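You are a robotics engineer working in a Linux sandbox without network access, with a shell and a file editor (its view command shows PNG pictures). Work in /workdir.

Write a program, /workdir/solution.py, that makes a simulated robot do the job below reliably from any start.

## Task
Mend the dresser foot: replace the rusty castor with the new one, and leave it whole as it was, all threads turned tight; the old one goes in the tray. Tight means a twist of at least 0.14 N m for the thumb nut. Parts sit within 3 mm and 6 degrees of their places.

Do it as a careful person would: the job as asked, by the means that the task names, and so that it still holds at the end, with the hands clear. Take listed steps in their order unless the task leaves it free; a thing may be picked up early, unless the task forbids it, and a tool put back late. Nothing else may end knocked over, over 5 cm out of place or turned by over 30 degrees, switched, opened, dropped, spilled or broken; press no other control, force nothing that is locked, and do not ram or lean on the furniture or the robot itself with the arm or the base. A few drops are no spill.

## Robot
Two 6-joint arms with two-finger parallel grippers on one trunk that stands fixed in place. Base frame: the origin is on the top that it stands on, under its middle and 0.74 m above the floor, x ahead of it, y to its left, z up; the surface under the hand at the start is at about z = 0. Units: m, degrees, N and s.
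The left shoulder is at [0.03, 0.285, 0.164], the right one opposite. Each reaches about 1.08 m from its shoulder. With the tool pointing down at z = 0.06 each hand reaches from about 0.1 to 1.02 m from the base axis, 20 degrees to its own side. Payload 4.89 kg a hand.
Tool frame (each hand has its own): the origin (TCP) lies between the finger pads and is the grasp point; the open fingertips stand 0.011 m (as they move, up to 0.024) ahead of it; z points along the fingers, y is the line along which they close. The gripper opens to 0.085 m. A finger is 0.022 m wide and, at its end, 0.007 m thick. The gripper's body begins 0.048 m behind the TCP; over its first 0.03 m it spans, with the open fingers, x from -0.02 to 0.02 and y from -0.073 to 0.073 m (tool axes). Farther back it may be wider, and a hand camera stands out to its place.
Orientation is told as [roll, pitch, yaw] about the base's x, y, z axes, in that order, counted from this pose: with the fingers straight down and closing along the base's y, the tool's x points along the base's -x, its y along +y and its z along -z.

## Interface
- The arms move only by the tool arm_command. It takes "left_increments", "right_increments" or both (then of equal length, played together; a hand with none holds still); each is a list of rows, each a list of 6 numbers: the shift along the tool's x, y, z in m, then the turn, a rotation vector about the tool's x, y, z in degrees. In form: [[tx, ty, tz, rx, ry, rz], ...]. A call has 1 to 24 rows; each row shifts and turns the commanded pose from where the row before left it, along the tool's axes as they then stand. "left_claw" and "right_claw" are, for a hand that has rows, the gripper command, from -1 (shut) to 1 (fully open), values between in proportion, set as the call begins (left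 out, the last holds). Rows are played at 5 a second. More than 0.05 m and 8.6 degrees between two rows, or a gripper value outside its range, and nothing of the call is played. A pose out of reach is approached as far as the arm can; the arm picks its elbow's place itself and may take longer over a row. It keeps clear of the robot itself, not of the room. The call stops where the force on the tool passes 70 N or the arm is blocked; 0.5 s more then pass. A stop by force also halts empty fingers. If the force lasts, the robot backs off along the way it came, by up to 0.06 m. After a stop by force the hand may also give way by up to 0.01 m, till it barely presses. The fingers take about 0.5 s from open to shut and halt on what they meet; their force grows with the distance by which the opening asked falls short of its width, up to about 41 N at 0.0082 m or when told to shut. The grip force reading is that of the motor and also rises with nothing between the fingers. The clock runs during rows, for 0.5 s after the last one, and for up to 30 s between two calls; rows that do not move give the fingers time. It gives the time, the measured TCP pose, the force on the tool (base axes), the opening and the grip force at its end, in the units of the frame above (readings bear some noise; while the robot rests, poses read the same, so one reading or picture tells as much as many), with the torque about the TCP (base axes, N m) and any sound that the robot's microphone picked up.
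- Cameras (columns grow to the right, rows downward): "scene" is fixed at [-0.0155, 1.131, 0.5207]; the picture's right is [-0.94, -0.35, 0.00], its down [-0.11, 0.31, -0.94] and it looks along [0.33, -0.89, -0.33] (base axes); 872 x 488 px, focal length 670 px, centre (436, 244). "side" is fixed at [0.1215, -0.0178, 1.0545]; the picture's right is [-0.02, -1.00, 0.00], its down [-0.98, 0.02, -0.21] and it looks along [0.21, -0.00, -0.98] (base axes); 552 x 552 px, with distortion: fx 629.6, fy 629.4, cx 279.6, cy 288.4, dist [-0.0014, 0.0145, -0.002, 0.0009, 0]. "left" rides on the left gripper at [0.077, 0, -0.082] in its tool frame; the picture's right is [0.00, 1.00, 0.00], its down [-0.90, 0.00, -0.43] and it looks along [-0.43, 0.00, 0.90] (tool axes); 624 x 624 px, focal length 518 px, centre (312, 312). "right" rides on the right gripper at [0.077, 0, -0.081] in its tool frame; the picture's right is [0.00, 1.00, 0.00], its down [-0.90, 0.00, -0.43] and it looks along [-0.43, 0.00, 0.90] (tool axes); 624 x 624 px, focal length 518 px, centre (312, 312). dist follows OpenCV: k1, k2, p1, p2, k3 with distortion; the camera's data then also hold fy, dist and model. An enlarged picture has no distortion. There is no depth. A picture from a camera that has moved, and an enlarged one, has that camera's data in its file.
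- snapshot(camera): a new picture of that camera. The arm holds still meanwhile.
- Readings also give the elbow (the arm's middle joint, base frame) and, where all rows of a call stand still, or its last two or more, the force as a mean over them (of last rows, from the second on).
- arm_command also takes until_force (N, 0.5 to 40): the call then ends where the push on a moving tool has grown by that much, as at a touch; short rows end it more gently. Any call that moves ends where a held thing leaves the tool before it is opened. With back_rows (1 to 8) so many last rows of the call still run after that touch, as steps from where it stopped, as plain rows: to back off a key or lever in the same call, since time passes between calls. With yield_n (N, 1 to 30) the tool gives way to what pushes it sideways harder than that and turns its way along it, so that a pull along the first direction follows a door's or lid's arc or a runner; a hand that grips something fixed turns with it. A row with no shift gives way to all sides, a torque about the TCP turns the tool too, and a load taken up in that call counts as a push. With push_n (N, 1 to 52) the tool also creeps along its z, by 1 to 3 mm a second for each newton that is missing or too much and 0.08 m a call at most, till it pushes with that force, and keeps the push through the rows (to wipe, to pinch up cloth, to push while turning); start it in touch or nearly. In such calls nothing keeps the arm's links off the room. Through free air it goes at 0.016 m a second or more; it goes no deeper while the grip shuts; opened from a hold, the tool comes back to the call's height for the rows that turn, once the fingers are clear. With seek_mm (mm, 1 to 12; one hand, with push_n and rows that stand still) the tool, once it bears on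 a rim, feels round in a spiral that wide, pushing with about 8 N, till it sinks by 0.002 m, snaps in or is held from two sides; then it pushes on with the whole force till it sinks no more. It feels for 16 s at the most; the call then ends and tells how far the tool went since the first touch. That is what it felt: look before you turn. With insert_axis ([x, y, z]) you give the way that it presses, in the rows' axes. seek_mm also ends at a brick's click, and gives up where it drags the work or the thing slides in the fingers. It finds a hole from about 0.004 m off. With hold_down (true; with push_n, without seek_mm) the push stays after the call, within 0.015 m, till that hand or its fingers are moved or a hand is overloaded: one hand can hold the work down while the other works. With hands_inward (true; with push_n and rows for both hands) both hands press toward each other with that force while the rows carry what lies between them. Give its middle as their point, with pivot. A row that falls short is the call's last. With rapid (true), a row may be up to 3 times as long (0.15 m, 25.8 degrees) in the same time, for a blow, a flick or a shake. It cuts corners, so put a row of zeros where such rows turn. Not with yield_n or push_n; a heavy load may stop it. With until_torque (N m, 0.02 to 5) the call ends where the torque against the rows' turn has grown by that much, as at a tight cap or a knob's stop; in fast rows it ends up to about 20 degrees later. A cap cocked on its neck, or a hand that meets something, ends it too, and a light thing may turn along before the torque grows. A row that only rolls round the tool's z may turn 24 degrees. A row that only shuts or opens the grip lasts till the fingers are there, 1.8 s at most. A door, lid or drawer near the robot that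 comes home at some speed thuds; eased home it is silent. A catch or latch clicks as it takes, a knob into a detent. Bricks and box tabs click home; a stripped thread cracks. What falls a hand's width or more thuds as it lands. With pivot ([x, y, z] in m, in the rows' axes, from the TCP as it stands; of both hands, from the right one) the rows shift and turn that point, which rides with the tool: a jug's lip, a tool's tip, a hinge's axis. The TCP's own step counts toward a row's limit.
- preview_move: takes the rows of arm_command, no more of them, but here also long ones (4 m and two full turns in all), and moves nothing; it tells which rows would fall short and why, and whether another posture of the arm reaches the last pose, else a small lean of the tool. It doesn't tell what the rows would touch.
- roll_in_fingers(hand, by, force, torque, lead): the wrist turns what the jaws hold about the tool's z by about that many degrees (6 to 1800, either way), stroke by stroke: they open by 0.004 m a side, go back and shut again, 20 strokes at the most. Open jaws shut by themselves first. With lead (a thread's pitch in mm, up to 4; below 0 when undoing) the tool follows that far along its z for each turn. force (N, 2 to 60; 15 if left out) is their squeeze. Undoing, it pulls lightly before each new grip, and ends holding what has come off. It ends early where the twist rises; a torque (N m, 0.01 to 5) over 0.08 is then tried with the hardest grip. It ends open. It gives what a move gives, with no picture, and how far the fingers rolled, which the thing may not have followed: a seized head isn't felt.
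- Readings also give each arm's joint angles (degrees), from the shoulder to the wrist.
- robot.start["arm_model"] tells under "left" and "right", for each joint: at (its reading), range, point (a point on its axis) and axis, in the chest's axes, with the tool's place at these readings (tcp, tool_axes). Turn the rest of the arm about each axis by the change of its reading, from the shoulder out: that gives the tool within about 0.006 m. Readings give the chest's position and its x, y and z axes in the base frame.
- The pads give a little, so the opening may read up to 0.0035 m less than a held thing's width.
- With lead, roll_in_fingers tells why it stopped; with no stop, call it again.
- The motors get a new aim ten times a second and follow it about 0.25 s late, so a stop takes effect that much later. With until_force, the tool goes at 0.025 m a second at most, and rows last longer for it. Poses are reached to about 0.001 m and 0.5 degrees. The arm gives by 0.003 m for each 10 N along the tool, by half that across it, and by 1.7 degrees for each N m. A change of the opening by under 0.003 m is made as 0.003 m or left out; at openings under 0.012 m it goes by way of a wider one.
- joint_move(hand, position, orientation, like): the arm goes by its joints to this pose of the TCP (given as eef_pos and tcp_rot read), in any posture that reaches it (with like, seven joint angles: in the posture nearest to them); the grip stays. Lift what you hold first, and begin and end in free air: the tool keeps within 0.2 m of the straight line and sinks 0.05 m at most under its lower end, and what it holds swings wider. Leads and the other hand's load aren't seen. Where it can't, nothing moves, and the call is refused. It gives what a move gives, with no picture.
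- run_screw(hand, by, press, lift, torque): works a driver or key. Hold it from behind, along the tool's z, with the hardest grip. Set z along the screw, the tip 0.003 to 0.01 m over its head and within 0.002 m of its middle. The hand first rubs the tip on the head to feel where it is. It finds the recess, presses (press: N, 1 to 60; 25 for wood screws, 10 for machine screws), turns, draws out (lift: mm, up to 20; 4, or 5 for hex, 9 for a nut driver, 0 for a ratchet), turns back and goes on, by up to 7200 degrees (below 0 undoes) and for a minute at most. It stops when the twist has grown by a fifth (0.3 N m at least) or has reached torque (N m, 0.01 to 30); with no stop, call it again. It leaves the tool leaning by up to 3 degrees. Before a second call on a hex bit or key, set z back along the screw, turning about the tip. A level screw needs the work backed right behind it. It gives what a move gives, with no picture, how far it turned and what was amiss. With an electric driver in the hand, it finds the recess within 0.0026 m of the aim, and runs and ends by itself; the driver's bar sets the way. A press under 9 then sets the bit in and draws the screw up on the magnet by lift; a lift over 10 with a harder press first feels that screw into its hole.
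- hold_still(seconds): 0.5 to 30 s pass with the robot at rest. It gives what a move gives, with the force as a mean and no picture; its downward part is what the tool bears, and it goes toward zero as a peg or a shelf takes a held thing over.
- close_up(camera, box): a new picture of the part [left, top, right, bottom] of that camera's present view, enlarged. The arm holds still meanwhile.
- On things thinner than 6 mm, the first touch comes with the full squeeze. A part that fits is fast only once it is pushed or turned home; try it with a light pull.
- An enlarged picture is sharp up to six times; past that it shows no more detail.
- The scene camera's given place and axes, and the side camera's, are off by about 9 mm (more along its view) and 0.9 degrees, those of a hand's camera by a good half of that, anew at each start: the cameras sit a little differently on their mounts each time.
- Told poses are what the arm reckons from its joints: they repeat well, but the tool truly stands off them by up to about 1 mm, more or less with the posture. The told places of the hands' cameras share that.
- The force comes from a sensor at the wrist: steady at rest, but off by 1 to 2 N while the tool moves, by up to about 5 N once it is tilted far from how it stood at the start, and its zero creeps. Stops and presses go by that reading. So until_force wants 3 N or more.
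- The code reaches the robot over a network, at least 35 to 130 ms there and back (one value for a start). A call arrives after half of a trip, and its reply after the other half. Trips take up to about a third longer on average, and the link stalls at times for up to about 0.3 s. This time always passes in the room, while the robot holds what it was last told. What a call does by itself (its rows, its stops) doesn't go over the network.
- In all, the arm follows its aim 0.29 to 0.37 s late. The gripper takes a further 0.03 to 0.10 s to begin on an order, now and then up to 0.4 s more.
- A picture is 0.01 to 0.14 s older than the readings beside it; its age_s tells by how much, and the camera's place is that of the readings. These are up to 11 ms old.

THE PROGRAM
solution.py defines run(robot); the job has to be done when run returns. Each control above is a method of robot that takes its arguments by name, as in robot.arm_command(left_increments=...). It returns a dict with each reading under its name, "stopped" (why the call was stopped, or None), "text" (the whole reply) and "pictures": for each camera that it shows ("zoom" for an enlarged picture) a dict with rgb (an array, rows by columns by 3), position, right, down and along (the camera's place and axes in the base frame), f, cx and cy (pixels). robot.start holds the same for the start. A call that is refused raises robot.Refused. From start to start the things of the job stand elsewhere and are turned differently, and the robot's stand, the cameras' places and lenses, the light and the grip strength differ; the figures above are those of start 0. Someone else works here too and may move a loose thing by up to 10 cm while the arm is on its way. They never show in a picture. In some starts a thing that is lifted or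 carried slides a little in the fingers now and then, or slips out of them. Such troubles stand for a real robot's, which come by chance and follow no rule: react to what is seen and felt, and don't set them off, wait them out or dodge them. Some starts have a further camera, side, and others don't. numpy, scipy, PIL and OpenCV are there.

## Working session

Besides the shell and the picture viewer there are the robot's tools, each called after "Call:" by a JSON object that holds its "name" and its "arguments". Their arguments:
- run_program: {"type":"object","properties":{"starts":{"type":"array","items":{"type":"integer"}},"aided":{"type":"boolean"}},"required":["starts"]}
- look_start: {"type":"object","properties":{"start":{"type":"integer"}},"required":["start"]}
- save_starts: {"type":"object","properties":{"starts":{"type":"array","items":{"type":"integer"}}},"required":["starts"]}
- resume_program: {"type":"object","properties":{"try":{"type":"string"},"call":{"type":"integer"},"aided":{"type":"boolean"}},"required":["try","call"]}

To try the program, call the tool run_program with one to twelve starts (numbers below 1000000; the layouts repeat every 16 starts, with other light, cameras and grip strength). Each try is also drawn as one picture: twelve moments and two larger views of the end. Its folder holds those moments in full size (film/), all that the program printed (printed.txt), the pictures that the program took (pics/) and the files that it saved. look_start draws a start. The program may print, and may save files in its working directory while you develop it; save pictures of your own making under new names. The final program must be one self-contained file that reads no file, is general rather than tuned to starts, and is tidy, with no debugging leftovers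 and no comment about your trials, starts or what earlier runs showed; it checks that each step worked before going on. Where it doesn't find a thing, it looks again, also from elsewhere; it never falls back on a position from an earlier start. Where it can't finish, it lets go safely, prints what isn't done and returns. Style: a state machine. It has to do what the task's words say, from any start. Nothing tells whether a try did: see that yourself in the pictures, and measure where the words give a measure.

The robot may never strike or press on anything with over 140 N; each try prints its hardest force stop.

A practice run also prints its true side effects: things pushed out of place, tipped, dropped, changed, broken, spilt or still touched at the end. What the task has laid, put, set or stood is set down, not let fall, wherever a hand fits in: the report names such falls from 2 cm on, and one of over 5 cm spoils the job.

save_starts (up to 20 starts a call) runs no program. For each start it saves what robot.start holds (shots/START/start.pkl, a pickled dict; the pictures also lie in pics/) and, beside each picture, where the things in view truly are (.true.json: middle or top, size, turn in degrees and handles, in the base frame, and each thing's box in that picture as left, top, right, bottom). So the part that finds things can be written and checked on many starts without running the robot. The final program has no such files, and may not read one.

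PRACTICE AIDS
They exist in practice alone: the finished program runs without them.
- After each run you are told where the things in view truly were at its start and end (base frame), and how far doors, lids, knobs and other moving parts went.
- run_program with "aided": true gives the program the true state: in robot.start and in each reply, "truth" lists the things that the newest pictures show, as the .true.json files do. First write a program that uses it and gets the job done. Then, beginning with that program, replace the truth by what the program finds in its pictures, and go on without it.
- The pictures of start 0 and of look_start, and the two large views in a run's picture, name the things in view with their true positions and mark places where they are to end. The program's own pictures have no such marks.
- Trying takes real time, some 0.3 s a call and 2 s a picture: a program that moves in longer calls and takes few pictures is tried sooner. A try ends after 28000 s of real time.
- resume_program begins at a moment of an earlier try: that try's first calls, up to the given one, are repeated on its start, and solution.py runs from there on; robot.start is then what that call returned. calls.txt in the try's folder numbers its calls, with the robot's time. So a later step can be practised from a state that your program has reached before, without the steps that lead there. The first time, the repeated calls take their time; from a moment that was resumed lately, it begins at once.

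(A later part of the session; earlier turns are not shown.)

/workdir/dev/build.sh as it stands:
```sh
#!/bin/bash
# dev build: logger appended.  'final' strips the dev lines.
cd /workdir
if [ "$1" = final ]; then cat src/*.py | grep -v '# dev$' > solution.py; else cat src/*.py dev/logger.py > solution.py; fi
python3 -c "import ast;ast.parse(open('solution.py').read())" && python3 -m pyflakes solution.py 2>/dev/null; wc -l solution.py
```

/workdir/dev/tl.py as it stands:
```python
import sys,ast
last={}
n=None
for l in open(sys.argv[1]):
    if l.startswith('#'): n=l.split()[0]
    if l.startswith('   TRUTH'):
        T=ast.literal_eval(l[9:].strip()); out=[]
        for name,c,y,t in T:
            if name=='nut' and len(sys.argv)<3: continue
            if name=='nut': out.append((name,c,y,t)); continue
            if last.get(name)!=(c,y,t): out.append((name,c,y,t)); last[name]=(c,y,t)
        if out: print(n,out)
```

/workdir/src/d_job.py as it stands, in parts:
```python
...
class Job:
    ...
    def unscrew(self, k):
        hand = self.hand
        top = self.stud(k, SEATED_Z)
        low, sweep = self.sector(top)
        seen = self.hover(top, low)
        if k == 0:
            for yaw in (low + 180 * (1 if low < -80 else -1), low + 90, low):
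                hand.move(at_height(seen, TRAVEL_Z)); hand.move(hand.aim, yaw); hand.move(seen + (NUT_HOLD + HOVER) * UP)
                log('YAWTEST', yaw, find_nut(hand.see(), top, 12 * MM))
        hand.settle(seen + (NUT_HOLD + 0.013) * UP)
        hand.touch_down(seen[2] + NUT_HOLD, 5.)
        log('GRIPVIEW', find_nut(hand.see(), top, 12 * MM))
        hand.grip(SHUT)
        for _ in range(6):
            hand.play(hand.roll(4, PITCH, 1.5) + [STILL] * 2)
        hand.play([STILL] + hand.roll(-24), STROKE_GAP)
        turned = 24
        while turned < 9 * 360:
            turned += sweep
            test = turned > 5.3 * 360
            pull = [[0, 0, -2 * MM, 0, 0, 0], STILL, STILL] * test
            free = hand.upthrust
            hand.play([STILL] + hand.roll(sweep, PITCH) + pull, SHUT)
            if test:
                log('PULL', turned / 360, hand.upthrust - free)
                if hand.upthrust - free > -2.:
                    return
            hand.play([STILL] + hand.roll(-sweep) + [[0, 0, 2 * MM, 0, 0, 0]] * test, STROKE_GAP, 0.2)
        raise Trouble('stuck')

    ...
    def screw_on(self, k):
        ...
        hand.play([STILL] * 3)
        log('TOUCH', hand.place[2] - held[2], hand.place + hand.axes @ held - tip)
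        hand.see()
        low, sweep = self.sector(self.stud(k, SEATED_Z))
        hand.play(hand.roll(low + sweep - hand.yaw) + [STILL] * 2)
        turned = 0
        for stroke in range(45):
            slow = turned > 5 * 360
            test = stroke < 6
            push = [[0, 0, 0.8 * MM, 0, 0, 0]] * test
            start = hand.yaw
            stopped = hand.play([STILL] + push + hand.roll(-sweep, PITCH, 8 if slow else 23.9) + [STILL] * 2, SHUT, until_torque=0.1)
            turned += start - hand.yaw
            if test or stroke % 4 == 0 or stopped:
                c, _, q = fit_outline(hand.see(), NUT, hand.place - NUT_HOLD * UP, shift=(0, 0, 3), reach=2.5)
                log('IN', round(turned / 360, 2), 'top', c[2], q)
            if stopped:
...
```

Call:
{"name": "run_program", "arguments": {"starts": [0,3,4,9,6,13], "aided": true}}

```text
start 0: the program crashed; ended at 46 s after 34 calls; force stops 0; side effects: none; picture: runs/012_start0/film.png
truly, at the start (base frame, m): dresser foot middle [0.359, 0.004, 0.04], turned -68.0 degrees; new castor middle [0.213, -0.276, 0.014], turned -32.0 degrees; thumb nut middle [0.392, 0.008, 0.06], turned -68.0 degrees; thumb nut middle [0.296, 0.022, 0.06], turned -68.0 degrees; thumb nut middle [0.332, -0.068, 0.06], turned -68.0 degrees; rusty castor middle [0.353, -0.008, 0.054], turned -68.0 degrees; scrap tray top [0.274, 0.241, 0.013], turned -88.0 degrees; dresser foot leaflet middle [0.652, -0.135, 0.133], turned -87.0 degrees; rusty castor wheel middle [0.331, -0.017, 0.09], turned to -0.0 degrees (shut 0.0, open 360.0); rusty castor fork middle [0.339, -0.013, 0.067], turned to 0.0 degrees (shut 0.0, open 360.0); new castor wheel middle [0.2, -0.296, 0.05], turned to 0.0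 degrees (shut 0.0, open 360.0); new castor fork middle [0.205, -0.288, 0.027], turned to -0.0 degrees (shut 0.0, open 360.0); castor work board middle [0.337, -0.002, 0.005], turned -88.0 degrees; tray middle [0.274, 0.241, 0.023], turned -88.0 degrees
truly, at the end (base frame, m): dresser foot middle [0.359, 0.004, 0.04], turned -68.0 degrees; new castor middle [0.213, -0.276, 0.014], turned -32.0 degrees; thumb nut middle [0.392, 0.008, 0.06], turned -68.0 degrees; thumb nut middle [0.296, 0.022, 0.06], turned -54.0 degrees; thumb nut middle [0.332, -0.068, 0.06], turned -68.0 degrees; rusty castor middle [0.353, -0.008, 0.054], turned -68.0 degrees; scrap tray top [0.274, 0.241, 0.013], turned -88.0 degrees; rusty castor wheel middle [0.331, -0.017, 0.09], turned to -0.0 degrees (shut 0.0, open 360.0); rusty castor fork middle [0.339, -0.013, 0.067], turned to 0.0 degrees (shut 0.0, open 360.0); castor work board middle [0.337, -0.002, 0.005], turned -88.0 degrees; tray middle [0.274, 0.241, 0.023], turned -88.0 degrees; new castor fork middle [0.205, -0.288, 0.027], turned to -0.0 degrees (shut 0.0, open 360.0); new castor wheel middle [0.2, -0.296, 0.05], turned to 0.0 degrees (shut 0.0, open 360.0); dresser foot leaflet middle [0.652, -0.135, 0.133], turned -87.0 degrees
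truly, parts that move: rusty castor wheel turns from 0 (shut) to 360 (open) degrees: -0 at the start, -0 to -0 on the way, -0 at the end; rusty castor fork turns from 0 (shut) to 360 (open) degrees: 0 at the start, 0 to 0 on the way, 0 at the end; new castor wheel turns from 0 (shut) to 360 (open) degrees: 0 at the start, 0 to 0 on the way, 0 at the end; new castor fork turns from 0 (shut) to 360 (open) degrees: -0 at the start, -0 to -0 on the way, -0 at the end
Traceback (most recent call last):
  File "solution.py", line 864, in run
    def run(robot): _run(_Proxy(robot))
                    ~~~~^^^^^^^^^^^^^^^
  File "solution.py", line 831, in run
    job.unscrew(k)
    ~~~~~~~~~~~^^^
  File "solution.py", line 621, in unscrew
    pull = [[0, 0, -2 * MM, 0, 0, 0], STILL, STILL] * test
           ~~~~~~~~~~~~~~~~~~~~~~~~~~~~~~~~~~~~~~~~~^~~~~~
TypeError: can't multiply sequence by non-int of type 'numpy.bool'

start 3: the program crashed; ended at 47 s after 33 calls; force stops 0; side effects: none; picture: runs/012_start3/film.png
truly, at the start (base frame, m): dresser foot middle [0.375, -0.1, 0.04], turned -81.0 degrees; new castor middle [0.179, -0.302, 0.014], turned 105.0 degrees; thumb nut middle [0.408, -0.105, 0.06], turned -81.0 degrees; thumb nut middle [0.317, -0.069, 0.06], turned -81.0 degrees; thumb nut middle [0.332, -0.165, 0.06], turned -81.0 degrees; rusty castor middle [0.366, -0.111, 0.054], turned -81.0 degrees; scrap tray top [0.267, 0.15, 0.013], turned -88.0 degrees; dresser foot leaflet middle [0.651, -0.081, 0.133], turned -87.0 degrees; rusty castor wheel middle [0.343, -0.114, 0.09], turned to -0.0 degrees (shut 0.0, open 360.0); rusty castor fork middle [0.352, -0.113, 0.067], turned to 0.0 degrees (shut 0.0, open 360.0); castor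 work board middle [0.332, -0.093, 0.005], turned -88.0 degrees; tray middle [0.267, 0.15, 0.023], turned -88.0 degrees
truly, at the end (base frame, m): dresser foot middle [0.375, -0.1, 0.04], turned -81.0 degrees; new castor middle [0.179, -0.302, 0.014], turned 105.0 degrees; thumb nut middle [0.408, -0.104, 0.06], turned -81.0 degrees; thumb nut middle [0.317, -0.069, 0.06], turned -66.0 degrees; thumb nut middle [0.332, -0.165, 0.06], turned -81.0 degrees; rusty castor middle [0.366, -0.111, 0.054], turned -81.0 degrees; scrap tray top [0.267, 0.15, 0.013], turned -88.0 degrees; rusty castor wheel middle [0.343, -0.114, 0.09], turned to -0.0 degrees (shut 0.0, open 360.0); rusty castor fork middle [0.352, -0.113, 0.067], turned to -0.0 degrees (shut 0.0, open 360.0); castor work board middle [0.332, -0.093, 0.005], turned -88.0 degrees; tray middle [0.267, 0.15, 0.023], turned -88.0 degrees; new castor wheel middle [0.202, -0.296, 0.05], turned to 0.0 degrees (shut 0.0, open 360.0); new castor fork middle [0.193, -0.298, 0.027], turned to 0.0 degrees (shut 0.0, open 360.0); dresser foot leaflet middle [0.651, -0.081, 0.133], turned -87.0 degrees
truly, parts that move: rusty castor wheel turns from 0 (shut) to 360 (open) degrees: -0 at the start, -0 to -0 on the way, -0 at the end; rusty castor fork turns from 0 (shut) to 360 (open) degrees: 0 at the start, 0 to 0 on the way, -0 at the end; new castor wheel turns from 0 (shut) to 360 (open) degrees: -0 at the start, -0 to -0 on the way, 0 at the end; new castor fork turns from 0 (shut) to 360 (open) degrees: -0 at the start, -0 to -0 on the way, 0 at the end
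Traceback (most recent call last):
  File "solution.py", line 864, in run
    def run(robot): _run(_Proxy(robot))
                    ~~~~^^^^^^^^^^^^^^^
  File "solution.py", line 831, in run
    job.unscrew(k)
    ~~~~~~~~~~~^^^
  File "solution.py", line 621, in unscrew
    pull = [[0, 0, -2 * MM, 0, 0, 0], STILL, STILL] * test
           ~~~~~~~~~~~~~~~~~~~~~~~~~~~~~~~~~~~~~~~~~^~~~~~
TypeError: can't multiply sequence by non-int of type 'numpy.bool'

start 4: the program crashed; ended at 45 s after 32 calls; force stops 0; side effects: none; picture: runs/012_start4/film.png
truly, at the start (base frame, m): dresser foot middle [0.405, 0.126, 0.04], turned -80.0 degrees; new castor middle [0.231, -0.137, 0.014], turned -82.0 degrees; thumb nut middle [0.438, 0.122, 0.06], turned -80.0 degrees; thumb nut middle [0.347, 0.155, 0.06], turned -80.0 degrees; thumb nut middle [0.364, 0.06, 0.06], turned -80.0 degrees; rusty castor middle [0.396, 0.115, 0.054], turned -80.0 degrees; scrap tray top [0.269, 0.361, 0.013], turned -85.0 degrees; dresser foot leaflet middle [0.67, 0.083, 0.133], turned -90.0 degrees; rusty castor wheel middle [0.373, 0.111, 0.09], turned to -0.0 degrees (shut 0.0, open 360.0); rusty castor fork middle [0.382, 0.112, 0.067], turned to 0.0 degrees (shut 0.0, open 360.0); castor work board middle [0.345, 0.122, 0.005], turned -85.0 degrees; tray middle [0.269, 0.361, 0.023], turned -85.0 degrees; new castor wheel middle [0.207, -0.141, 0.05], turned to 0.0 degrees (shut 0.0, open 360.0)
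truly, at the end (base frame, m): dresser foot middle [0.405, 0.126, 0.04], turned -80.0 degrees; new castor middle [0.231, -0.137, 0.014], turned -82.0 degrees; thumb nut middle [0.438, 0.122, 0.06], turned -80.0 degrees; thumb nut middle [0.346, 0.155, 0.06], turned -66.0 degrees; thumb nut middle [0.363, 0.06, 0.06], turned -80.0 degrees; rusty castor middle [0.396, 0.115, 0.054], turned -80.0 degrees; scrap tray top [0.269, 0.361, 0.013], turned -85.0 degrees; rusty castor wheel middle [0.373, 0.111, 0.09], turned to -0.0 degrees (shut 0.0, open 360.0); rusty castor fork middle [0.382, 0.112, 0.067], turned to 0.0 degrees (shut 0.0, open 360.0); castor work board middle [0.345, 0.122, 0.005], turned -85.0 degrees; tray middle [0.269, 0.361, 0.023], turned -85.0 degrees; dresser foot leaflet middle [0.67, 0.083, 0.133], turned -90.0 degrees; new castor fork middle [0.216, -0.139, 0.027], turned to -0.0 degrees (shut 0.0, open 360.0); new castor wheel middle [0.207, -0.141, 0.05], turned to -0.0 degrees (shut 0.0, open 360.0)
truly, parts that move: rusty castor wheel turns from 0 (shut) to 360 (open) degrees: -0 at the start, -0 to -0 on the way, -0 at the end; rusty castor fork turns from 0 (shut) to 360 (open) degrees: 0 at the start, 0 to 0 on the way, 0 at the end; new castor wheel turns from 0 (shut) to 360 (open) degrees: 0 at the start, 0 to 0 on the way, -0 at the end; new castor fork turns from 0 (shut) to 360 (open) degrees: -0 at the start, -0 to -0 on the way, -0 at the end
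Traceback (most recent call last):
  File "solution.py", line 864, in run
    def run(robot): _run(_Proxy(robot))
                    ~~~~^^^^^^^^^^^^^^^
  File "solution.py", line 831, in run
    job.unscrew(k)
    ~~~~~~~~~~~^^^
  File "solution.py", line 621, in unscrew
    pull = [[0, 0, -2 * MM, 0, 0, 0], STILL, STILL] * test
           ~~~~~~~~~~~~~~~~~~~~~~~~~~~~~~~~~~~~~~~~~^~~~~~
TypeError: can't multiply sequence by non-int of type 'numpy.bool'

start 9: the program crashed; ended at 44 s after 34 calls; force stops 0; side effects: none; picture: runs/012_start9/film.png
truly, at the start (base frame, m): dresser foot middle [0.31, 0.047, 0.04], turned -100.0 degrees; new castor middle [0.208, -0.206, 0.014], turned 139.0 degrees; thumb nut middle [0.34, 0.032, 0.06], turned -100.0 degrees; thumb nut middle [0.265, 0.095, 0.06], turned -100.0 degrees; thumb nut middle [0.249, -0.001, 0.06], turned -100.0 degrees; rusty castor middle [0.298, 0.04, 0.054], turned -100.0 degrees; scrap tray top [0.313, 0.303, 0.013], turned -92.0 degrees; dresser foot leaflet middle [0.659, 0.031, 0.133], turned -90.0 degrees; tray middle [0.313, 0.303, 0.023], turned -92.0 degrees; rusty castor wheel middle [0.275, 0.044, 0.09], turned to -0.0 degrees (shut 0.0, open 360.0); rusty castor fork middle [0.284, 0.042, 0.067], turned to 0.0 degrees (shut 0.0, open 360.0); new castor wheel middle [0.223, -0.188, 0.05], turned to 0.0 degrees (shut 0.0, open 360.0); castor work board middle [0.359, 0.057, 0.005], turned -92.0 degrees
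truly, at the end (base frame, m): dresser foot middle [0.31, 0.047, 0.04], turned -100.0 degrees; new castor middle [0.208, -0.206, 0.014], turned 139.0 degrees; thumb nut middle [0.34, 0.033, 0.06], turned -100.0 degrees; thumb nut middle [0.265, 0.095, 0.06], turned -86.0 degrees; thumb nut middle [0.249, -0.001, 0.06], turned -100.0 degrees; rusty castor middle [0.298, 0.04, 0.054], turned -100.0 degrees; scrap tray top [0.313, 0.303, 0.013], turned -92.0 degrees; rusty castor wheel middle [0.275, 0.044, 0.09], turned to 0.0 degrees (shut 0.0, open 360.0); rusty castor fork middle [0.284, 0.042, 0.067], turned to 0.0 degrees (shut 0.0, open 360.0); castor work board middle [0.359, 0.057, 0.005], turned -92.0 degrees; tray middle [0.313, 0.303, 0.023], turned -92.0 degrees; new castor wheel middle [0.223, -0.188, 0.05], turned to 0.0 degrees (shut 0.0, open 360.0); new castor fork middle [0.217, -0.195, 0.027], turned to -0.0 degrees (shut 0.0, open 360.0); dresser foot leaflet middle [0.659, 0.031, 0.133], turned -90.0 degrees
truly, parts that move: rusty castor wheel turns from 0 (shut) to 360 (open) degrees: -0 at the start, -0 to -0 on the way, 0 at the end; rusty castor fork turns from 0 (shut) to 360 (open) degrees: 0 at the start, 0 to 0 on the way, 0 at the end; new castor wheel turns from 0 (shut) to 360 (open) degrees: 0 at the start, 0 to 0 on the way, 0 at the end; new castor fork turns from 0 (shut) to 360 (open) degrees: 0 at the start, 0 to 0 on the way, -0 at the end
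Traceback (most recent call last):
  File "solution.py", line 864, in run
    def run(robot): _run(_Proxy(robot))
                    ~~~~^^^^^^^^^^^^^^^
  File "solution.py", line 831, in run
    job.unscrew(k)
    ~~~~~~~~~~~^^^
  File "solution.py", line 621, in unscrew
    pull = [[0, 0, -2 * MM, 0, 0, 0], STILL, STILL] * test
           ~~~~~~~~~~~~~~~~~~~~~~~~~~~~~~~~~~~~~~~~~^~~~~~
TypeError: can't multiply sequence by non-int of type 'numpy.bool'

start 6: the program crashed; ended at 48 s after 34 calls; force stops 0; side effects: none; picture: runs/012_start6/film.png
truly, at the start (base frame, m): dresser foot middle [0.324, -0.046, 0.04], turned -74.0 degrees; new castor middle [0.263, -0.314, 0.014], turned -68.0 degrees; thumb nut middle [0.357, -0.046, 0.06], turned -74.0 degrees; thumb nut middle [0.263, -0.023, 0.06], turned -74.0 degrees; thumb nut middle [0.29, -0.116, 0.06], turned -74.0 degrees; rusty castor middle [0.317, -0.058, 0.054], turned -74.0 degrees; scrap tray top [0.26, 0.203, 0.013], turned -88.0 degrees; dresser foot leaflet middle [0.659, -0.118, 0.133], turned -91.0 degrees; rusty castor wheel middle [0.294, -0.065, 0.09], turned to -0.0 degrees (shut 0.0, open 360.0); rusty castor fork middle [0.303, -0.062, 0.067], turned to 0.0 degrees (shut 0.0, open 360.0); tray middle [0.26, 0.203, 0.023], turned -88.0 degrees; castor work board middle [0.325, -0.04, 0.005], turned -88.0 degrees
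truly, at the end (base frame, m): dresser foot middle [0.324, -0.046, 0.04], turned -74.0 degrees; new castor middle [0.263, -0.314, 0.014], turned -68.0 degrees; thumb nut middle [0.357, -0.046, 0.06], turned -74.0 degrees; thumb nut middle [0.263, -0.023, 0.06], turned -60.0 degrees; thumb nut middle [0.29, -0.116, 0.06], turned -74.0 degrees; rusty castor middle [0.317, -0.058, 0.054], turned -74.0 degrees; scrap tray top [0.26, 0.203, 0.013], turned -88.0 degrees; rusty castor wheel middle [0.294, -0.064, 0.09], turned to 0.0 degrees (shut 0.0, open 360.0); rusty castor fork middle [0.303, -0.062, 0.067], turned to -0.0 degrees (shut 0.0, open 360.0); castor work board middle [0.325, -0.04, 0.005], turned -88.0 degrees; tray middle [0.26, 0.203, 0.023], turned -88.0 degrees; new castor fork middle [0.249, -0.32, 0.027], turned to -0.0 degrees (shut 0.0, open 360.0); new castor wheel middle [0.241, -0.323, 0.05], turned to -0.0 degrees (shut 0.0, open 360.0); dresser foot leaflet middle [0.659, -0.118, 0.133], turned -91.0 degrees
truly, parts that move: rusty castor wheel turns from 0 (shut) to 360 (open) degrees: -0 at the start, -0 to -0 on the way, 0 at the end; rusty castor fork turns from 0 (shut) to 360 (open) degrees: 0 at the start, 0 to 0 on the way, -0 at the end; new castor wheel turns from 0 (shut) to 360 (open) degrees: -0 at the start, -0 to -0 on the way, -0 at the end; new castor fork turns from 0 (shut) to 360 (open) degrees: -0 at the start, -0 to -0 on the way, -0 at the end
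Traceback (most recent call last):
  File "solution.py", line 864, in run
    def run(robot): _run(_Proxy(robot))
                    ~~~~^^^^^^^^^^^^^^^
  File "solution.py", line 831, in run
    job.unscrew(k)
    ~~~~~~~~~~~^^^
  File "solution.py", line 621, in unscrew
    pull = [[0, 0, -2 * MM, 0, 0, 0], STILL, STILL] * test
           ~~~~~~~~~~~~~~~~~~~~~~~~~~~~~~~~~~~~~~~~~^~~~~~
TypeError: can't multiply sequence by non-int of type 'numpy.bool'

start 13: the program crashed; ended at 45 s after 34 calls; force stops 0; side effects: none; picture: runs/012_start13/film.png
truly, at the start (base frame, m): dresser foot middle [0.395, 0.033, 0.04], turned -96.0 degrees; new castor middle [0.208, -0.185, 0.014], turned 70.0 degrees; thumb nut middle [0.426, 0.021, 0.06], turned -96.0 degrees; thumb nut middle [0.347, 0.078, 0.06], turned -96.0 degrees; thumb nut middle [0.337, -0.019, 0.06], turned -96.0 degrees; rusty castor middle [0.384, 0.026, 0.054], turned -96.0 degrees; scrap tray top [0.309, 0.285, 0.013], turned -91.0 degrees; dresser foot leaflet middle [0.655, 0.044, 0.133], turned -90.0 degrees; rusty castor wheel middle [0.36, 0.028, 0.09], turned to -0.0 degrees (shut 0.0, open 360.0); rusty castor fork middle [0.369, 0.027, 0.067], turned to 0.0 degrees (shut 0.0, open 360.0); new castor wheel middle [0.23, -0.193, 0.05], turned to -0.0 degrees (shut 0.0, open 360.0); castor work board middle [0.359, 0.039, 0.005], turned -91.0 degrees; new castor fork middle [0.222, -0.19, 0.027], turned to -0.0 degrees (shut 0.0, open 360.0); tray middle [0.309, 0.285, 0.023], turned -91.0 degrees
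truly, at the end (base frame, m): dresser foot middle [0.394, 0.034, 0.04], turned -96.0 degrees; new castor middle [0.208, -0.185, 0.014], turned 70.0 degrees; thumb nut middle [0.425, 0.021, 0.06], turned -96.0 degrees; thumb nut middle [0.347, 0.078, 0.06], turned -82.0 degrees; thumb nut middle [0.337, -0.019, 0.06], turned -96.0 degrees; rusty castor middle [0.384, 0.026, 0.054], turned -96.0 degrees; scrap tray top [0.309, 0.285, 0.013], turned -91.0 degrees; rusty castor wheel middle [0.36, 0.028, 0.09], turned to 0.0 degrees (shut 0.0, open 360.0); rusty castor fork middle [0.369, 0.027, 0.067], turned to -0.0 degrees (shut 0.0, open 360.0); castor work board middle [0.359, 0.039, 0.005], turned -91.0 degrees; tray middle [0.309, 0.285, 0.023], turned -91.0 degrees; new castor wheel middle [0.23, -0.193, 0.05], turned to -0.0 degrees (shut 0.0, open 360.0); new castor fork middle [0.222, -0.19, 0.027], turned to -0.0 degrees (shut 0.0, open 360.0); dresser foot leaflet middle [0.655, 0.044, 0.133], turned -90.0 degrees
truly, parts that move: rusty castor wheel turns from 0 (shut) to 360 (open) degrees: -0 at the start, -0 to -0 on the way, 0 at the end; rusty castor fork turns from 0 (shut) to 360 (open) degrees: 0 at the start, 0 to 0 on the way, -0 at the end; new castor wheel turns from 0 (shut) to 360 (open) degrees: -0 at the start, -0 to -0 on the way, -0 at the end; new castor fork turns from 0 (shut) to 360 (open) degrees: -0 at the start, -0 to -0 on the way, -0 at the end
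Traceback (most recent call last):
  File "solution.py", line 864, in run
    def run(robot): _run(_Proxy(robot))
                    ~~~~^^^^^^^^^^^^^^^
  File "solution.py", line 831, in run
    job.unscrew(k)
    ~~~~~~~~~~~^^^
  File "solution.py", line 621, in unscrew
    pull = [[0, 0, -2 * MM, 0, 0, 0], STILL, STILL] * test
           ~~~~~~~~~~~~~~~~~~~~~~~~~~~~~~~~~~~~~~~~~^~~~~~
TypeError: can't multiply sequence by non-int of type 'numpy.bool'
```

```bash
cd /workdir && sed -i 's/test = turned > 5.3 \* 360/test = bool(turned > 5.3 * 360)/; s/test = stroke < 6/test = bool(stroke < 6)/' src/d_job.py && dev/build.sh && grep -v TRUTH runs/012_start0/log.txt | cut -c1-260 | tail -22; grep -h -E 'SURVEY|HOVER|GRIPVIEW' runs/012_*/log.txt
```

```text
864 solution.py
#17 t24.7 L10r {'left_claw': 1.0} [0.3427, -0.0127, 0.157] [-0.2, 0.1, -150.0] F [0.1, -0.2, -0.4] T [0.03, 0.03, 0.01] g 0.0852 0.1 
#18 snapshot 
SURVEY [-0.0004  0.0016 -0.0046 -0.1102  0.2782 -0.2704] [ 0.341  -0.0133  0.049 ] 21.672268751058667 0.00027818165590998145 15 -159.0 0.7358437400060551
SECTOR [(np.float64(-186.0), np.float64(-186.0)), (np.float64(-100.0), np.float64(-6.0)), (np.float64(80.0), np.float64(106.0))]
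#19 t27.2 L7r {'left_claw': -0.153} [0.297, 0.0216, 0.1551] [0.2, -0.1, -100.3] F [0.7, -0.4, -0.4] T [0.07, 0.1, 0.01] g 0.036 0.1 
#20 t28.3 L2r  [0.2971, 0.0219, 0.1075] [0.1, -0.1, -100.4] F [0.1, -0.1, 0.0] T [0.02, 0.0, 0.03] g 0.036 0.1 
#21 snapshot 
HOVER [0.2971 0.0214 0.067 ] [0.2966 0.0213 0.067 ]
#22 t29.3 L1r  [0.2963, 0.0218, 0.0942] [0.1, 0.0, -100.4] F [0.3, -0.5, 0.1] T [0.06, 0.04, 0.02] g 0.036 0.1 
#23 t30.2 L1r  [0.2967, 0.0209, 0.0942] [0.2, -0.1, -100.4] F [0.4, -0.1, -0.1] T [0.01, 0.06, 0.02] g 0.036 0.0 
#24 t31.2 L1r  [0.2965, 0.0217, 0.094] [-0.3, -0.3, -100.4] F [0.4, -0.5, -0.3] T [0.07, 0.05, 0.01] g 0.036 0.1 
#25 t32.5 L3r {'until_force': 5.0} [0.2965, 0.0217, 0.081] [-0.3, -0.3, -100.4] F [0.3, -0.3, -0.2] T [0.04, 0.04, 0.02] g 0.036 0.1 
#26 snapshot 
GRIPVIEW [0.2963 0.0209 0.067 ]
#27 t34.1 L3r {'left_claw': -0.718} [0.2962, 0.0218, 0.081] [-0.1, -0.1, -100.3] F [-0.19, -0.15, 0.06] T [0.09, 0.07, 0.04] g 0.0243 41.0 
#28 t35.9 L5r  [0.2962, 0.0217, 0.081] [-0.1, -0.1, -96.2] F [0.46, -0.12, 0.37] T [0.02, 0.06, 0.09] g 0.024 40.9 
#29 t37.6 L5r  [0.2962, 0.0217, 0.081] [0.0, -0.1, -92.2] F [1.12, -0.45, 0.12] T [0.08, 0.13, -0.02] g 0.0231 40.8 
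#30 t39.3 L5r  [0.2962, 0.0217, 0.081] [0.0, -0.1, -88.7] F [0.63, -0.37, 0.39] T [0.05, 0.09, -0.23] g 0.0231 41.3 
#31 t41.0 L5r  [0.2962, 0.0217, 0.081] [0.0, -0.1, -84.5] F [0.43, 0.13, -0.13] T [0.02, 0.06, -0.19] g 0.0231 40.5 
#32 t42.7 L5r  [0.2962, 0.0217, 0.081] [0.0, -0.1, -80.6] F [0.15, 0.34, 0.12] T [-0.05, 0.0, -0.18] g 0.0231 41.0 
#33 t44.5 L5r  [0.2962, 0.0217, 0.0811] [0.0, -0.1, -76.5] F [0.1, 0.18, 0.22] T [0.0, -0.01, -0.14] g 0.0231 40.9 
#34 t46.0 L3r {'left_claw': -0.247} [0.2962, 0.0216, 0.081] [-0.1, -0.1, -100.1] F [0.0, -0.4, 0.0] T [0.05, 0.0, 0.02] g 0.0321 0.0 
SURVEY [-0.0004  0.0016 -0.0046 -0.1102  0.2782 -0.2704] [ 0.341  -0.0133  0.049 ] 21.672268751058667 0.00027818165590998145 15 -159.0 0.7358437400060551
HOVER [0.2971 0.0214 0.067 ] [0.2966 0.0213 0.067 ]
GRIPVIEW [0.2963 0.0209 0.067 ]
SURVEY [-0.0017 -0.0016  0.0009 -0.0432  0.0359  0.2964] [0.3696 0.0279 0.049 ] -5.828171866360157 0.000677689914932042 15 174.0 0.7654321972323485
HOVER [0.3467 0.079  0.067 ] [0.3467 0.0782 0.067 ]
GRIPVIEW [0.347  0.0784 0.067 ]
SURVEY [-0.0028 -0.0026  0.0006 -0.0924  0.5483 -0.0676] [ 0.3524 -0.1132  0.049 ] 9.193248797567696 0.00025726715447896287 15 -171.0 0.7040145604748189
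HOVER [ 0.317  -0.0698  0.067 ] [ 0.3171 -0.0696  0.067 ]
GRIPVIEW [ 0.3169 -0.0697  0.067 ]
SURVEY [-0.0017  0.0023 -0.0085  0.1576 -0.371   0.4207] [0.3823 0.1123 0.049 ] 10.012752686105399 0.00028735778236976817 15 -171.0 0.6995693115617411
HOVER [0.3463 0.1552 0.067 ] [0.3465 0.1546 0.067 ]
GRIPVIEW [0.3464 0.155  0.067 ]
SURVEY [-0.0027 -0.002   0.0036  0.3105 -0.7941  0.4906] [ 0.3031 -0.0617  0.049 ] 16.24545377970654 0.00035043334329851183 15 -165.0 0.6996136059581772
HOVER [ 0.2627 -0.023   0.067 ] [ 0.2628 -0.0233  0.067 ]
GRIPVIEW [ 0.2628 -0.0239  0.067 ]
SURVEY [ 0.0051  0.0025 -0.0092  0.1549 -0.2066  0.2722] [0.2843 0.0417 0.049 ] -10.056513342289287 0.0003600705569207774 15 169.5 0.682095018564641
HOVER [0.2652 0.0944 0.067 ] [0.2649 0.094  0.067 ]
GRIPVIEW [0.2649 0.094  0.067 ]
```

Call:
{"name": "run_program", "arguments": {"starts": [0,3,4,9], "aided": true}}

```text
start 0: the program crashed; ended at 437 s after 255 calls; force stops 0; side effects: none; picture: runs/013_start0/film.png
truly, at the start (base frame, m): dresser foot middle [0.359, 0.004, 0.04], turned -68.0 degrees; new castor middle [0.213, -0.276, 0.014], turned -32.0 degrees; thumb nut middle [0.392, 0.008, 0.06], turned -68.0 degrees; thumb nut middle [0.296, 0.022, 0.06], turned -68.0 degrees; thumb nut middle [0.332, -0.068, 0.06], turned -68.0 degrees; rusty castor middle [0.353, -0.008, 0.054], turned -68.0 degrees; scrap tray top [0.274, 0.241, 0.013], turned -88.0 degrees; dresser foot leaflet middle [0.652, -0.135, 0.133], turned -87.0 degrees; rusty castor wheel middle [0.331, -0.017, 0.09], turned to -0.0 degrees (shut 0.0, open 360.0); rusty castor fork middle [0.339, -0.013, 0.067], turned to 0.0 degrees (shut 0.0, open 360.0); new castor wheel middle [0.2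, -0.296, 0.05], turned to 0.0 degrees (shut 0.0, open 360.0); new castor fork middle [0.205, -0.288, 0.027], turned to -0.0 degrees (shut 0.0, open 360.0); castor work board middle [0.337, -0.002, 0.005], turned -88.0 degrees; tray middle [0.274, 0.241, 0.023], turned -88.0 degrees
truly, at the end (base frame, m): dresser foot middle [0.393, 0.012, 0.04], turned -56.0 degrees; new castor middle [0.213, -0.276, 0.014], turned -32.0 degrees; thumb nut middle [0.464, -0.013, 0.057], turned -107.0 degrees; thumb nut middle [0.371, 0.056, 0.057], turned -68.0 degrees; thumb nut middle [0.383, -0.065, 0.067], turned 103.0 degrees; rusty castor middle [0.39, 0.0, 0.054], turned -56.0 degrees; scrap tray top [0.274, 0.241, 0.013], turned -88.0 degrees; rusty castor wheel middle [0.372, -0.002, 0.09], turned to 24.8 degrees (shut 0.0, open 360.0); rusty castor fork middle [0.378, -0.008, 0.067], turned to -77.1 degrees (shut 0.0, open 360.0); castor work board middle [0.337, -0.003, 0.005], turned -88.0 degrees; dresser foot leaflet middle [0.652, -0.135, 0.133], turned -87.0 degrees; tray middle [0.274, 0.241, 0.023], turned -88.0 degrees; new castor wheel middle [0.2, -0.296, 0.05], turned to 0.0 degrees (shut 0.0, open 360.0); new castor fork middle [0.205, -0.289, 0.027], turned to -0.0 degrees (shut 0.0, open 360.0)
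truly, parts that move: rusty castor wheel turns from 0 (shut) to 360 (open) degrees: -0 at the start, -0 to 24.8 on the way, 24.8 at the end; rusty castor fork turns from 0 (shut) to 360 (open) degrees: 0 at the start, -77.1 to 0 on the way, -77.1 at the end; new castor wheel turns from 0 (shut) to 360 (open) degrees: 0 at the start, 0 to 0 on the way, 0 at the end; new castor fork turns from 0 (shut) to 360 (open) degrees: -0 at the start, -0 to -0 on the way, -0 at the end
Traceback (most recent call last):
  File "solution.py", line 864, in run
    def run(robot): _run(_Proxy(robot))
                    ~~~~^^^^^^^^^^^^^^^
  File "solution.py", line 835, in run
    job.new_castor()
    ~~~~~~~~~~~~~~^^
  File "solution.py", line 703, in new_castor
    log('STUDS', [find_stud(view, self.stud(k, STUD_Z), 6 * MM) - self.stud(k, STUD_Z) for k in range(3)])
                  ~~~~~~~~~~~~~~~~~~~~~~~~~~~~~~~~~~~~~~~~~~~~~~^~~~~~~~~~~~~~~~~~~~~~
TypeError: unsupported operand type(s) for -: 'NoneType' and 'float'

start 3: the program crashed; ended at 705 s after 427 calls; force stops 0; side effects: none; picture: runs/013_start3/film.png
truly, at the start (base frame, m): dresser foot middle [0.375, -0.1, 0.04], turned -81.0 degrees; new castor middle [0.179, -0.302, 0.014], turned 105.0 degrees; thumb nut middle [0.408, -0.105, 0.06], turned -81.0 degrees; thumb nut middle [0.317, -0.069, 0.06], turned -81.0 degrees; thumb nut middle [0.332, -0.165, 0.06], turned -81.0 degrees; rusty castor middle [0.366, -0.111, 0.054], turned -81.0 degrees; scrap tray top [0.267, 0.15, 0.013], turned -88.0 degrees; dresser foot leaflet middle [0.651, -0.081, 0.133], turned -87.0 degrees; rusty castor wheel middle [0.343, -0.114, 0.09], turned to -0.0 degrees (shut 0.0, open 360.0);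 rusty castor fork middle [0.352, -0.113, 0.067], turned to 0.0 degrees (shut 0.0, open 360.0); castor work board middle [0.332, -0.093, 0.005], turned -88.0 degrees; tray middle [0.267, 0.15, 0.023], turned -88.0 degrees
truly, at the end (base frame, m): dresser foot middle [0.373, -0.101, 0.04], turned -81.0 degrees; new castor middle [0.365, -0.112, 0.054], turned -81.0 degrees; thumb nut middle [0.406, -0.127, 0.058], turned -144.0 degrees; thumb nut middle [0.372, -0.052, 0.057], turned -92.0 degrees; thumb nut middle [0.33, -0.166, 0.06], turned -91.0 degrees; rusty castor middle [0.28, 0.151, 0.018], turned -81.0 degrees; scrap tray top [0.268, 0.149, 0.013], turned -88.0 degrees; new castor wheel middle [0.341, -0.115, 0.09], turned to -0.1 degrees (shut 0.0, open 360.0); new castor fork middle [0.35, -0.114, 0.067], turned to -5.4 degrees (shut 0.0, open 360.0); castor work board middle [0.332, -0.093, 0.005], turned -88.0 degrees; dresser foot leaflet middle [0.651, -0.081, 0.133], turned -87.0 degrees; rusty castor wheel middle [0.256, 0.147, 0.054], turned to 0.0 degrees (shut 0.0, open 360.0); rusty castor fork middle [0.265, 0.149, 0.031], turned to 1.8 degrees (shut 0.0, open 360.0); tray middle [0.268, 0.149, 0.023], turned -88.0 degrees
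truly, parts that move: rusty castor wheel turns from 0 (shut) to 360 (open) degrees: -0 at the start, -0 to -0 on the way, 0 at the end; rusty castor fork turns from 0 (shut) to 360 (open) degrees: 0 at the start, 0 to 1.8 on the way, 1.8 at the end; new castor wheel turns from 0 (shut) to 360 (open) degrees: -0 at the start, -0.1 to -0 on the way, -0.1 at the end; new castor fork turns from 0 (shut) to 360 (open) degrees: -0 at the start, -5.8 to 0.3 on the way, -5.4 at the end
Traceback (most recent call last):
  File "solution.py", line 864, in run
    def run(robot): _run(_Proxy(robot))
                    ~~~~^^^^^^^^^^^^^^^
  File "solution.py", line 838, in run
    job.screw_on(k)
    ~~~~~~~~~~~~^^^
  File "solution.py", line 772, in screw_on
    hand.move(at_height(tip, 0.084 + NUT_HOLD) + 0.016 * heading(yaw), step=0.02)
    ~~~~~~~~~^^^^^^^^^^^^^^^^^^^^^^^^^^^^^^^^^^^^^^^^^^^^^^^^^^^^^^^^^^^^^^^^^^^^
  File "solution.py", line 468, in move
    raise Trouble(self.reading['stopped'])
<run_path>.Trouble: stopped in row 3 (left hand): the held thing left the tool; the commanded pose is now the measured one

start 4: the program ran to its end; ended at 995 s after 616 calls; force stops 0; side effects: none; picture: runs/013_start4/film.png
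truly, at the start (base frame, m): dresser foot middle [0.405, 0.126, 0.04], turned -80.0 degrees; new castor middle [0.231, -0.137, 0.014], turned -82.0 degrees; thumb nut middle [0.438, 0.122, 0.06], turned -80.0 degrees; thumb nut middle [0.347, 0.155, 0.06], turned -80.0 degrees; thumb nut middle [0.364, 0.06, 0.06], turned -80.0 degrees; rusty castor middle [0.396, 0.115, 0.054], turned -80.0 degrees; scrap tray top [0.269, 0.361, 0.013], turned -85.0 degrees; dresser foot leaflet middle [0.67, 0.083, 0.133], turned -90.0 degrees; rusty castor wheel middle [0.373, 0.111, 0.09], turned to -0.0 degrees (shut 0.0, open 360.0); rusty castor fork middle [0.382, 0.112, 0.067], turned to 0.0 degrees (shut 0.0, open 360.0); castor work board middle [0.345, 0.122, 0.005], turned -85.0 degrees; tray middle [0.269, 0.361, 0.023], turned -85.0 degrees; new castor wheel middle [0.207, -0.141, 0.05], turned to 0.0 degrees (shut 0.0, open 360.0)
truly, at the end (base frame, m): dresser foot middle [0.402, 0.125, 0.04], turned -80.0 degrees; new castor middle [0.394, 0.114, 0.054], turned -80.0 degrees; thumb nut middle [0.435, 0.122, 0.06], turned 104.0 degrees; thumb nut middle [0.344, 0.155, 0.06], turned -105.0 degrees; thumb nut middle [0.361, 0.059, 0.06], turned -108.0 degrees; rusty castor middle [0.281, 0.362, 0.018], turned -80.0 degrees; scrap tray top [0.269, 0.361, 0.013], turned -85.0 degrees; new castor wheel middle [0.371, 0.109, 0.09], turned to -11.8 degrees (shut 0.0, open 360.0); new castor fork middle [0.379, 0.112, 0.067], turned to 4.1 degrees (shut 0.0, open 360.0); castor work board middle [0.345, 0.122, 0.005], turned -85.0 degrees; dresser foot leaflet middle [0.67, 0.083, 0.133], turned -90.0 degrees; rusty castor wheel middle [0.257, 0.358, 0.054],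 turned to -0.2 degrees (shut 0.0, open 360.0); rusty castor fork middle [0.266, 0.36, 0.031], turned to 1.9 degrees (shut 0.0, open 360.0); tray middle [0.269, 0.361, 0.023], turned -85.0 degrees
truly, parts that move: rusty castor wheel turns from 0 (shut) to 360 (open) degrees: -0 at the start, -0.2 to 0.1 on the way, -0.2 at the end; rusty castor fork turns from 0 (shut) to 360 (open) degrees: 0 at the start, 0 to 1.9 on the way, 1.9 at the end; new castor wheel turns from 0 (shut) to 360 (open) degrees: 0 at the start, -11.8 to 0 on the way, -11.8 at the end; new castor fork turns from 0 (shut) to 360 (open) degrees: -0 at the start, -0 to 4.4 on the way, 4.1 at the end

start 9: the program ran to its end; ended at 949 s after 582 calls; force stops 0; side effects: none; picture: runs/013_start9/film.png
truly, at the start (base frame, m): dresser foot middle [0.31, 0.047, 0.04], turned -100.0 degrees; new castor middle [0.208, -0.206, 0.014], turned 139.0 degrees; thumb nut middle [0.34, 0.032, 0.06], turned -100.0 degrees; thumb nut middle [0.265, 0.095, 0.06], turned -100.0 degrees; thumb nut middle [0.249, -0.001, 0.06], turned -100.0 degrees; rusty castor middle [0.298, 0.04, 0.054], turned -100.0 degrees; scrap tray top [0.313, 0.303, 0.013], turned -92.0 degrees; dresser foot leaflet middle [0.659, 0.031, 0.133], turned -90.0 degrees; tray middle [0.313, 0.303, 0.023], turned -92.0 degrees; rusty castor wheel middle [0.275, 0.044, 0.09], turned to -0.0 degrees (shut 0.0, open 360.0); rusty castor fork middle [0.284, 0.042, 0.067], turned to 0.0 degrees (shut 0.0, open 360.0); new castor wheel middle [0.223, -0.188, 0.05], turned to 0.0 degrees (shut 0.0, open 360.0); castor work board middle [0.359, 0.057, 0.005], turned -92.0 degrees
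truly, at the end (base frame, m): dresser foot middle [0.309, 0.045, 0.04], turned -100.0 degrees; new castor middle [0.297, 0.038, 0.054], turned -101.0 degrees; thumb nut middle [0.339, 0.031, 0.06], turned -85.0 degrees; thumb nut middle [0.265, 0.094, 0.06], turned -114.0 degrees; thumb nut middle [0.247, -0.002, 0.06], turned -110.0 degrees; rusty castor middle [0.325, 0.299, 0.018], turned -100.0 degrees; scrap tray top [0.313, 0.303, 0.013], turned -92.0 degrees; new castor wheel middle [0.274, 0.043, 0.09], turned to 2.6 degrees (shut 0.0, open 360.0); new castor fork middle [0.283, 0.041, 0.067], turned to -4.2 degrees (shut 0.0, open 360.0); castor work board middle [0.36, 0.056, 0.005], turned -92.0 degrees; rusty castor wheel middle [0.302, 0.303, 0.054], turned to 0.3 degrees (shut 0.0, open 360.0); rusty castor fork middle [0.311, 0.302, 0.031], turned to 3.7 degrees (shut 0.0, open 360.0); tray middle [0.313, 0.303, 0.023], turned -92.0 degrees; dresser foot leaflet middle [0.659, 0.031, 0.133], turned -90.0 degrees
truly, parts that move: rusty castor wheel turns from 0 (shut) to 360 (open) degrees: -0 at the start, -0 to 0.3 on the way, 0.3 at the end; rusty castor fork turns from 0 (shut) to 360 (open) degrees: 0 at the start, 0 to 4.4 on the way, 3.7 at the end; new castor wheel turns from 0 (shut) to 360 (open) degrees: 0 at the start, -0.4 to 2.6 on the way, 2.6 at the end; new castor fork turns from 0 (shut) to 360 (open) degrees: 0 at the start, -7.1 to 0.7 on the way, -4.2 at the end
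```

```bash
cd /workdir && grep -v -E '^#|TRUTH' runs/013_start0/log.txt | cut -c1-200; echo; python3 dev/tl.py runs/013_start0/log.txt | tail -30 | cut -c1-250
```

```text
SURVEY [-0.0003  0.0016 -0.0046 -0.1143  0.2597 -0.2084] [ 0.3409 -0.0132  0.049 ] 21.597094335486812 0.00031801216093774176 15 -159.0 0.7186593266283353
SECTOR [(np.float64(-186.0), np.float64(-186.0)), (np.float64(-100.0), np.float64(-6.0)), (np.float64(80.0), np.float64(106.0))]
HOVER [0.2971 0.0215 0.067 ] [0.2965 0.0215 0.067 ]
GRIPVIEW [0.2963 0.0207 0.067 ]
PULL 5.55 -5.33
PULL 5.811111111111111 -5.81
PULL 6.072222222222222 -4.890000000000001
PULL 6.333333333333333 -0.44999999999999996
CARRY YAW -58.0 0.01148156767652403
LAID [0.3475 0.0517 0.064 ] [0.3481 0.0517 0.064 ]
SECTOR [(np.float64(-186.0), np.float64(-100.0)), (np.float64(-38.0), np.float64(80.0))]
HOVER [0.393  0.0074 0.067 ] [0.393  0.0075 0.067 ]
YAWTEST -218.0 [0.3926 0.0078 0.067 ]
YAWTEST 52.0 [0.3927 0.0081 0.067 ]
YAWTEST -38.0 [0.3931 0.0077 0.067 ]
GRIPVIEW [0.393  0.0074 0.067 ]
PULL 5.311111111111111 -3.65
PULL 5.638888888888889 -4.03
PULL 5.966666666666667 -0.3
CARRY YAW 26.0 0.011457310656830763
LAID [ 0.4226 -0.0347  0.064 ] [ 0.4227 -0.0355  0.064 ]
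SECTOR [(np.float64(-130.0), np.float64(-36.0)), (np.float64(50.0), np.float64(106.0))]
HOVER [ 0.3328 -0.0686  0.067 ] [ 0.3321 -0.0686  0.067 ]
GRIPVIEW [ 0.3321 -0.0688  0.067 ]
PULL 5.55 -2.3
PULL 5.811111111111111 -1.1800000000000002
CARRY YAW -100.0 0.011099230495457177
LAID [ 0.3827 -0.0645  0.064 ] [ 0.3822 -0.0724  0.064 ]
FOOT 0.7802250981330872 [0.037 0.004 0.   ] 12.000000000000004 0.7077922077922078 [0.0381 0.0033 0.    ] 12.573739786016287
OLD [0.276  0.2408 0.037 ] 36.0 0.18129490745056925 -144.0 0 -144.0
MARK NEW
FOOT 0.7791090607643127 [0.037 0.004 0.   ] 12.000000000000004 0.7382113821138211 [0.0381 0.0034 0.    ] 12.573001228960404

#8 [('dresser foot', [0.359, 0.004, 0.04], -68.0, 0), ('new castor', [0.213, -0.276, 0.014], -32.0, 0), ('rusty castor', [0.353, -0.008, 0.054], -68.0, 0), ('rusty fork', [0.339, -0.013, 0.067], 0.0, ''), ('tray', [0.274, 0.241, 0.023], -88.0, 0), ('
#82 [('dresser foot', [0.359, 0.005, 0.04], -68.0, 0), ('rusty castor', [0.353, -0.007, 0.054], -68.0, 0)]
#156 [('dresser foot', [0.359, 0.004, 0.04], -68.0, 0), ('rusty castor', [0.353, -0.008, 0.054], -68.0, 0)]
#224 [('rusty castor', [0.352, -0.008, 0.054], -68.0, 0), ('new fork', [0.205, -0.289, 0.027], -0.0, '')]
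#228 [('dresser foot', [0.393, 0.011, 0.046], -56.0, 3), ('rusty castor', [0.39, -0.002, 0.06], -56.0, 3), ('rusty fork', [0.378, -0.01, 0.074], -0.0, '')]
#232 [('dresser foot', [0.393, 0.012, 0.04], -56.0, 0), ('rusty castor', [0.39, -0.001, 0.054], -56.0, 0), ('rusty fork', [0.378, -0.01, 0.067], -0.0, '')]
#244 [('rusty castor', [0.39, 0.0, 0.054], -56.0, 0), ('rusty fork', [0.378, -0.008, 0.067], -64.8, '')]
#246 [('rusty fork', [0.378, -0.008, 0.067], -66.1, '')]
#248 [('rusty fork', [0.378, -0.008, 0.067], -77.1, '')]
```

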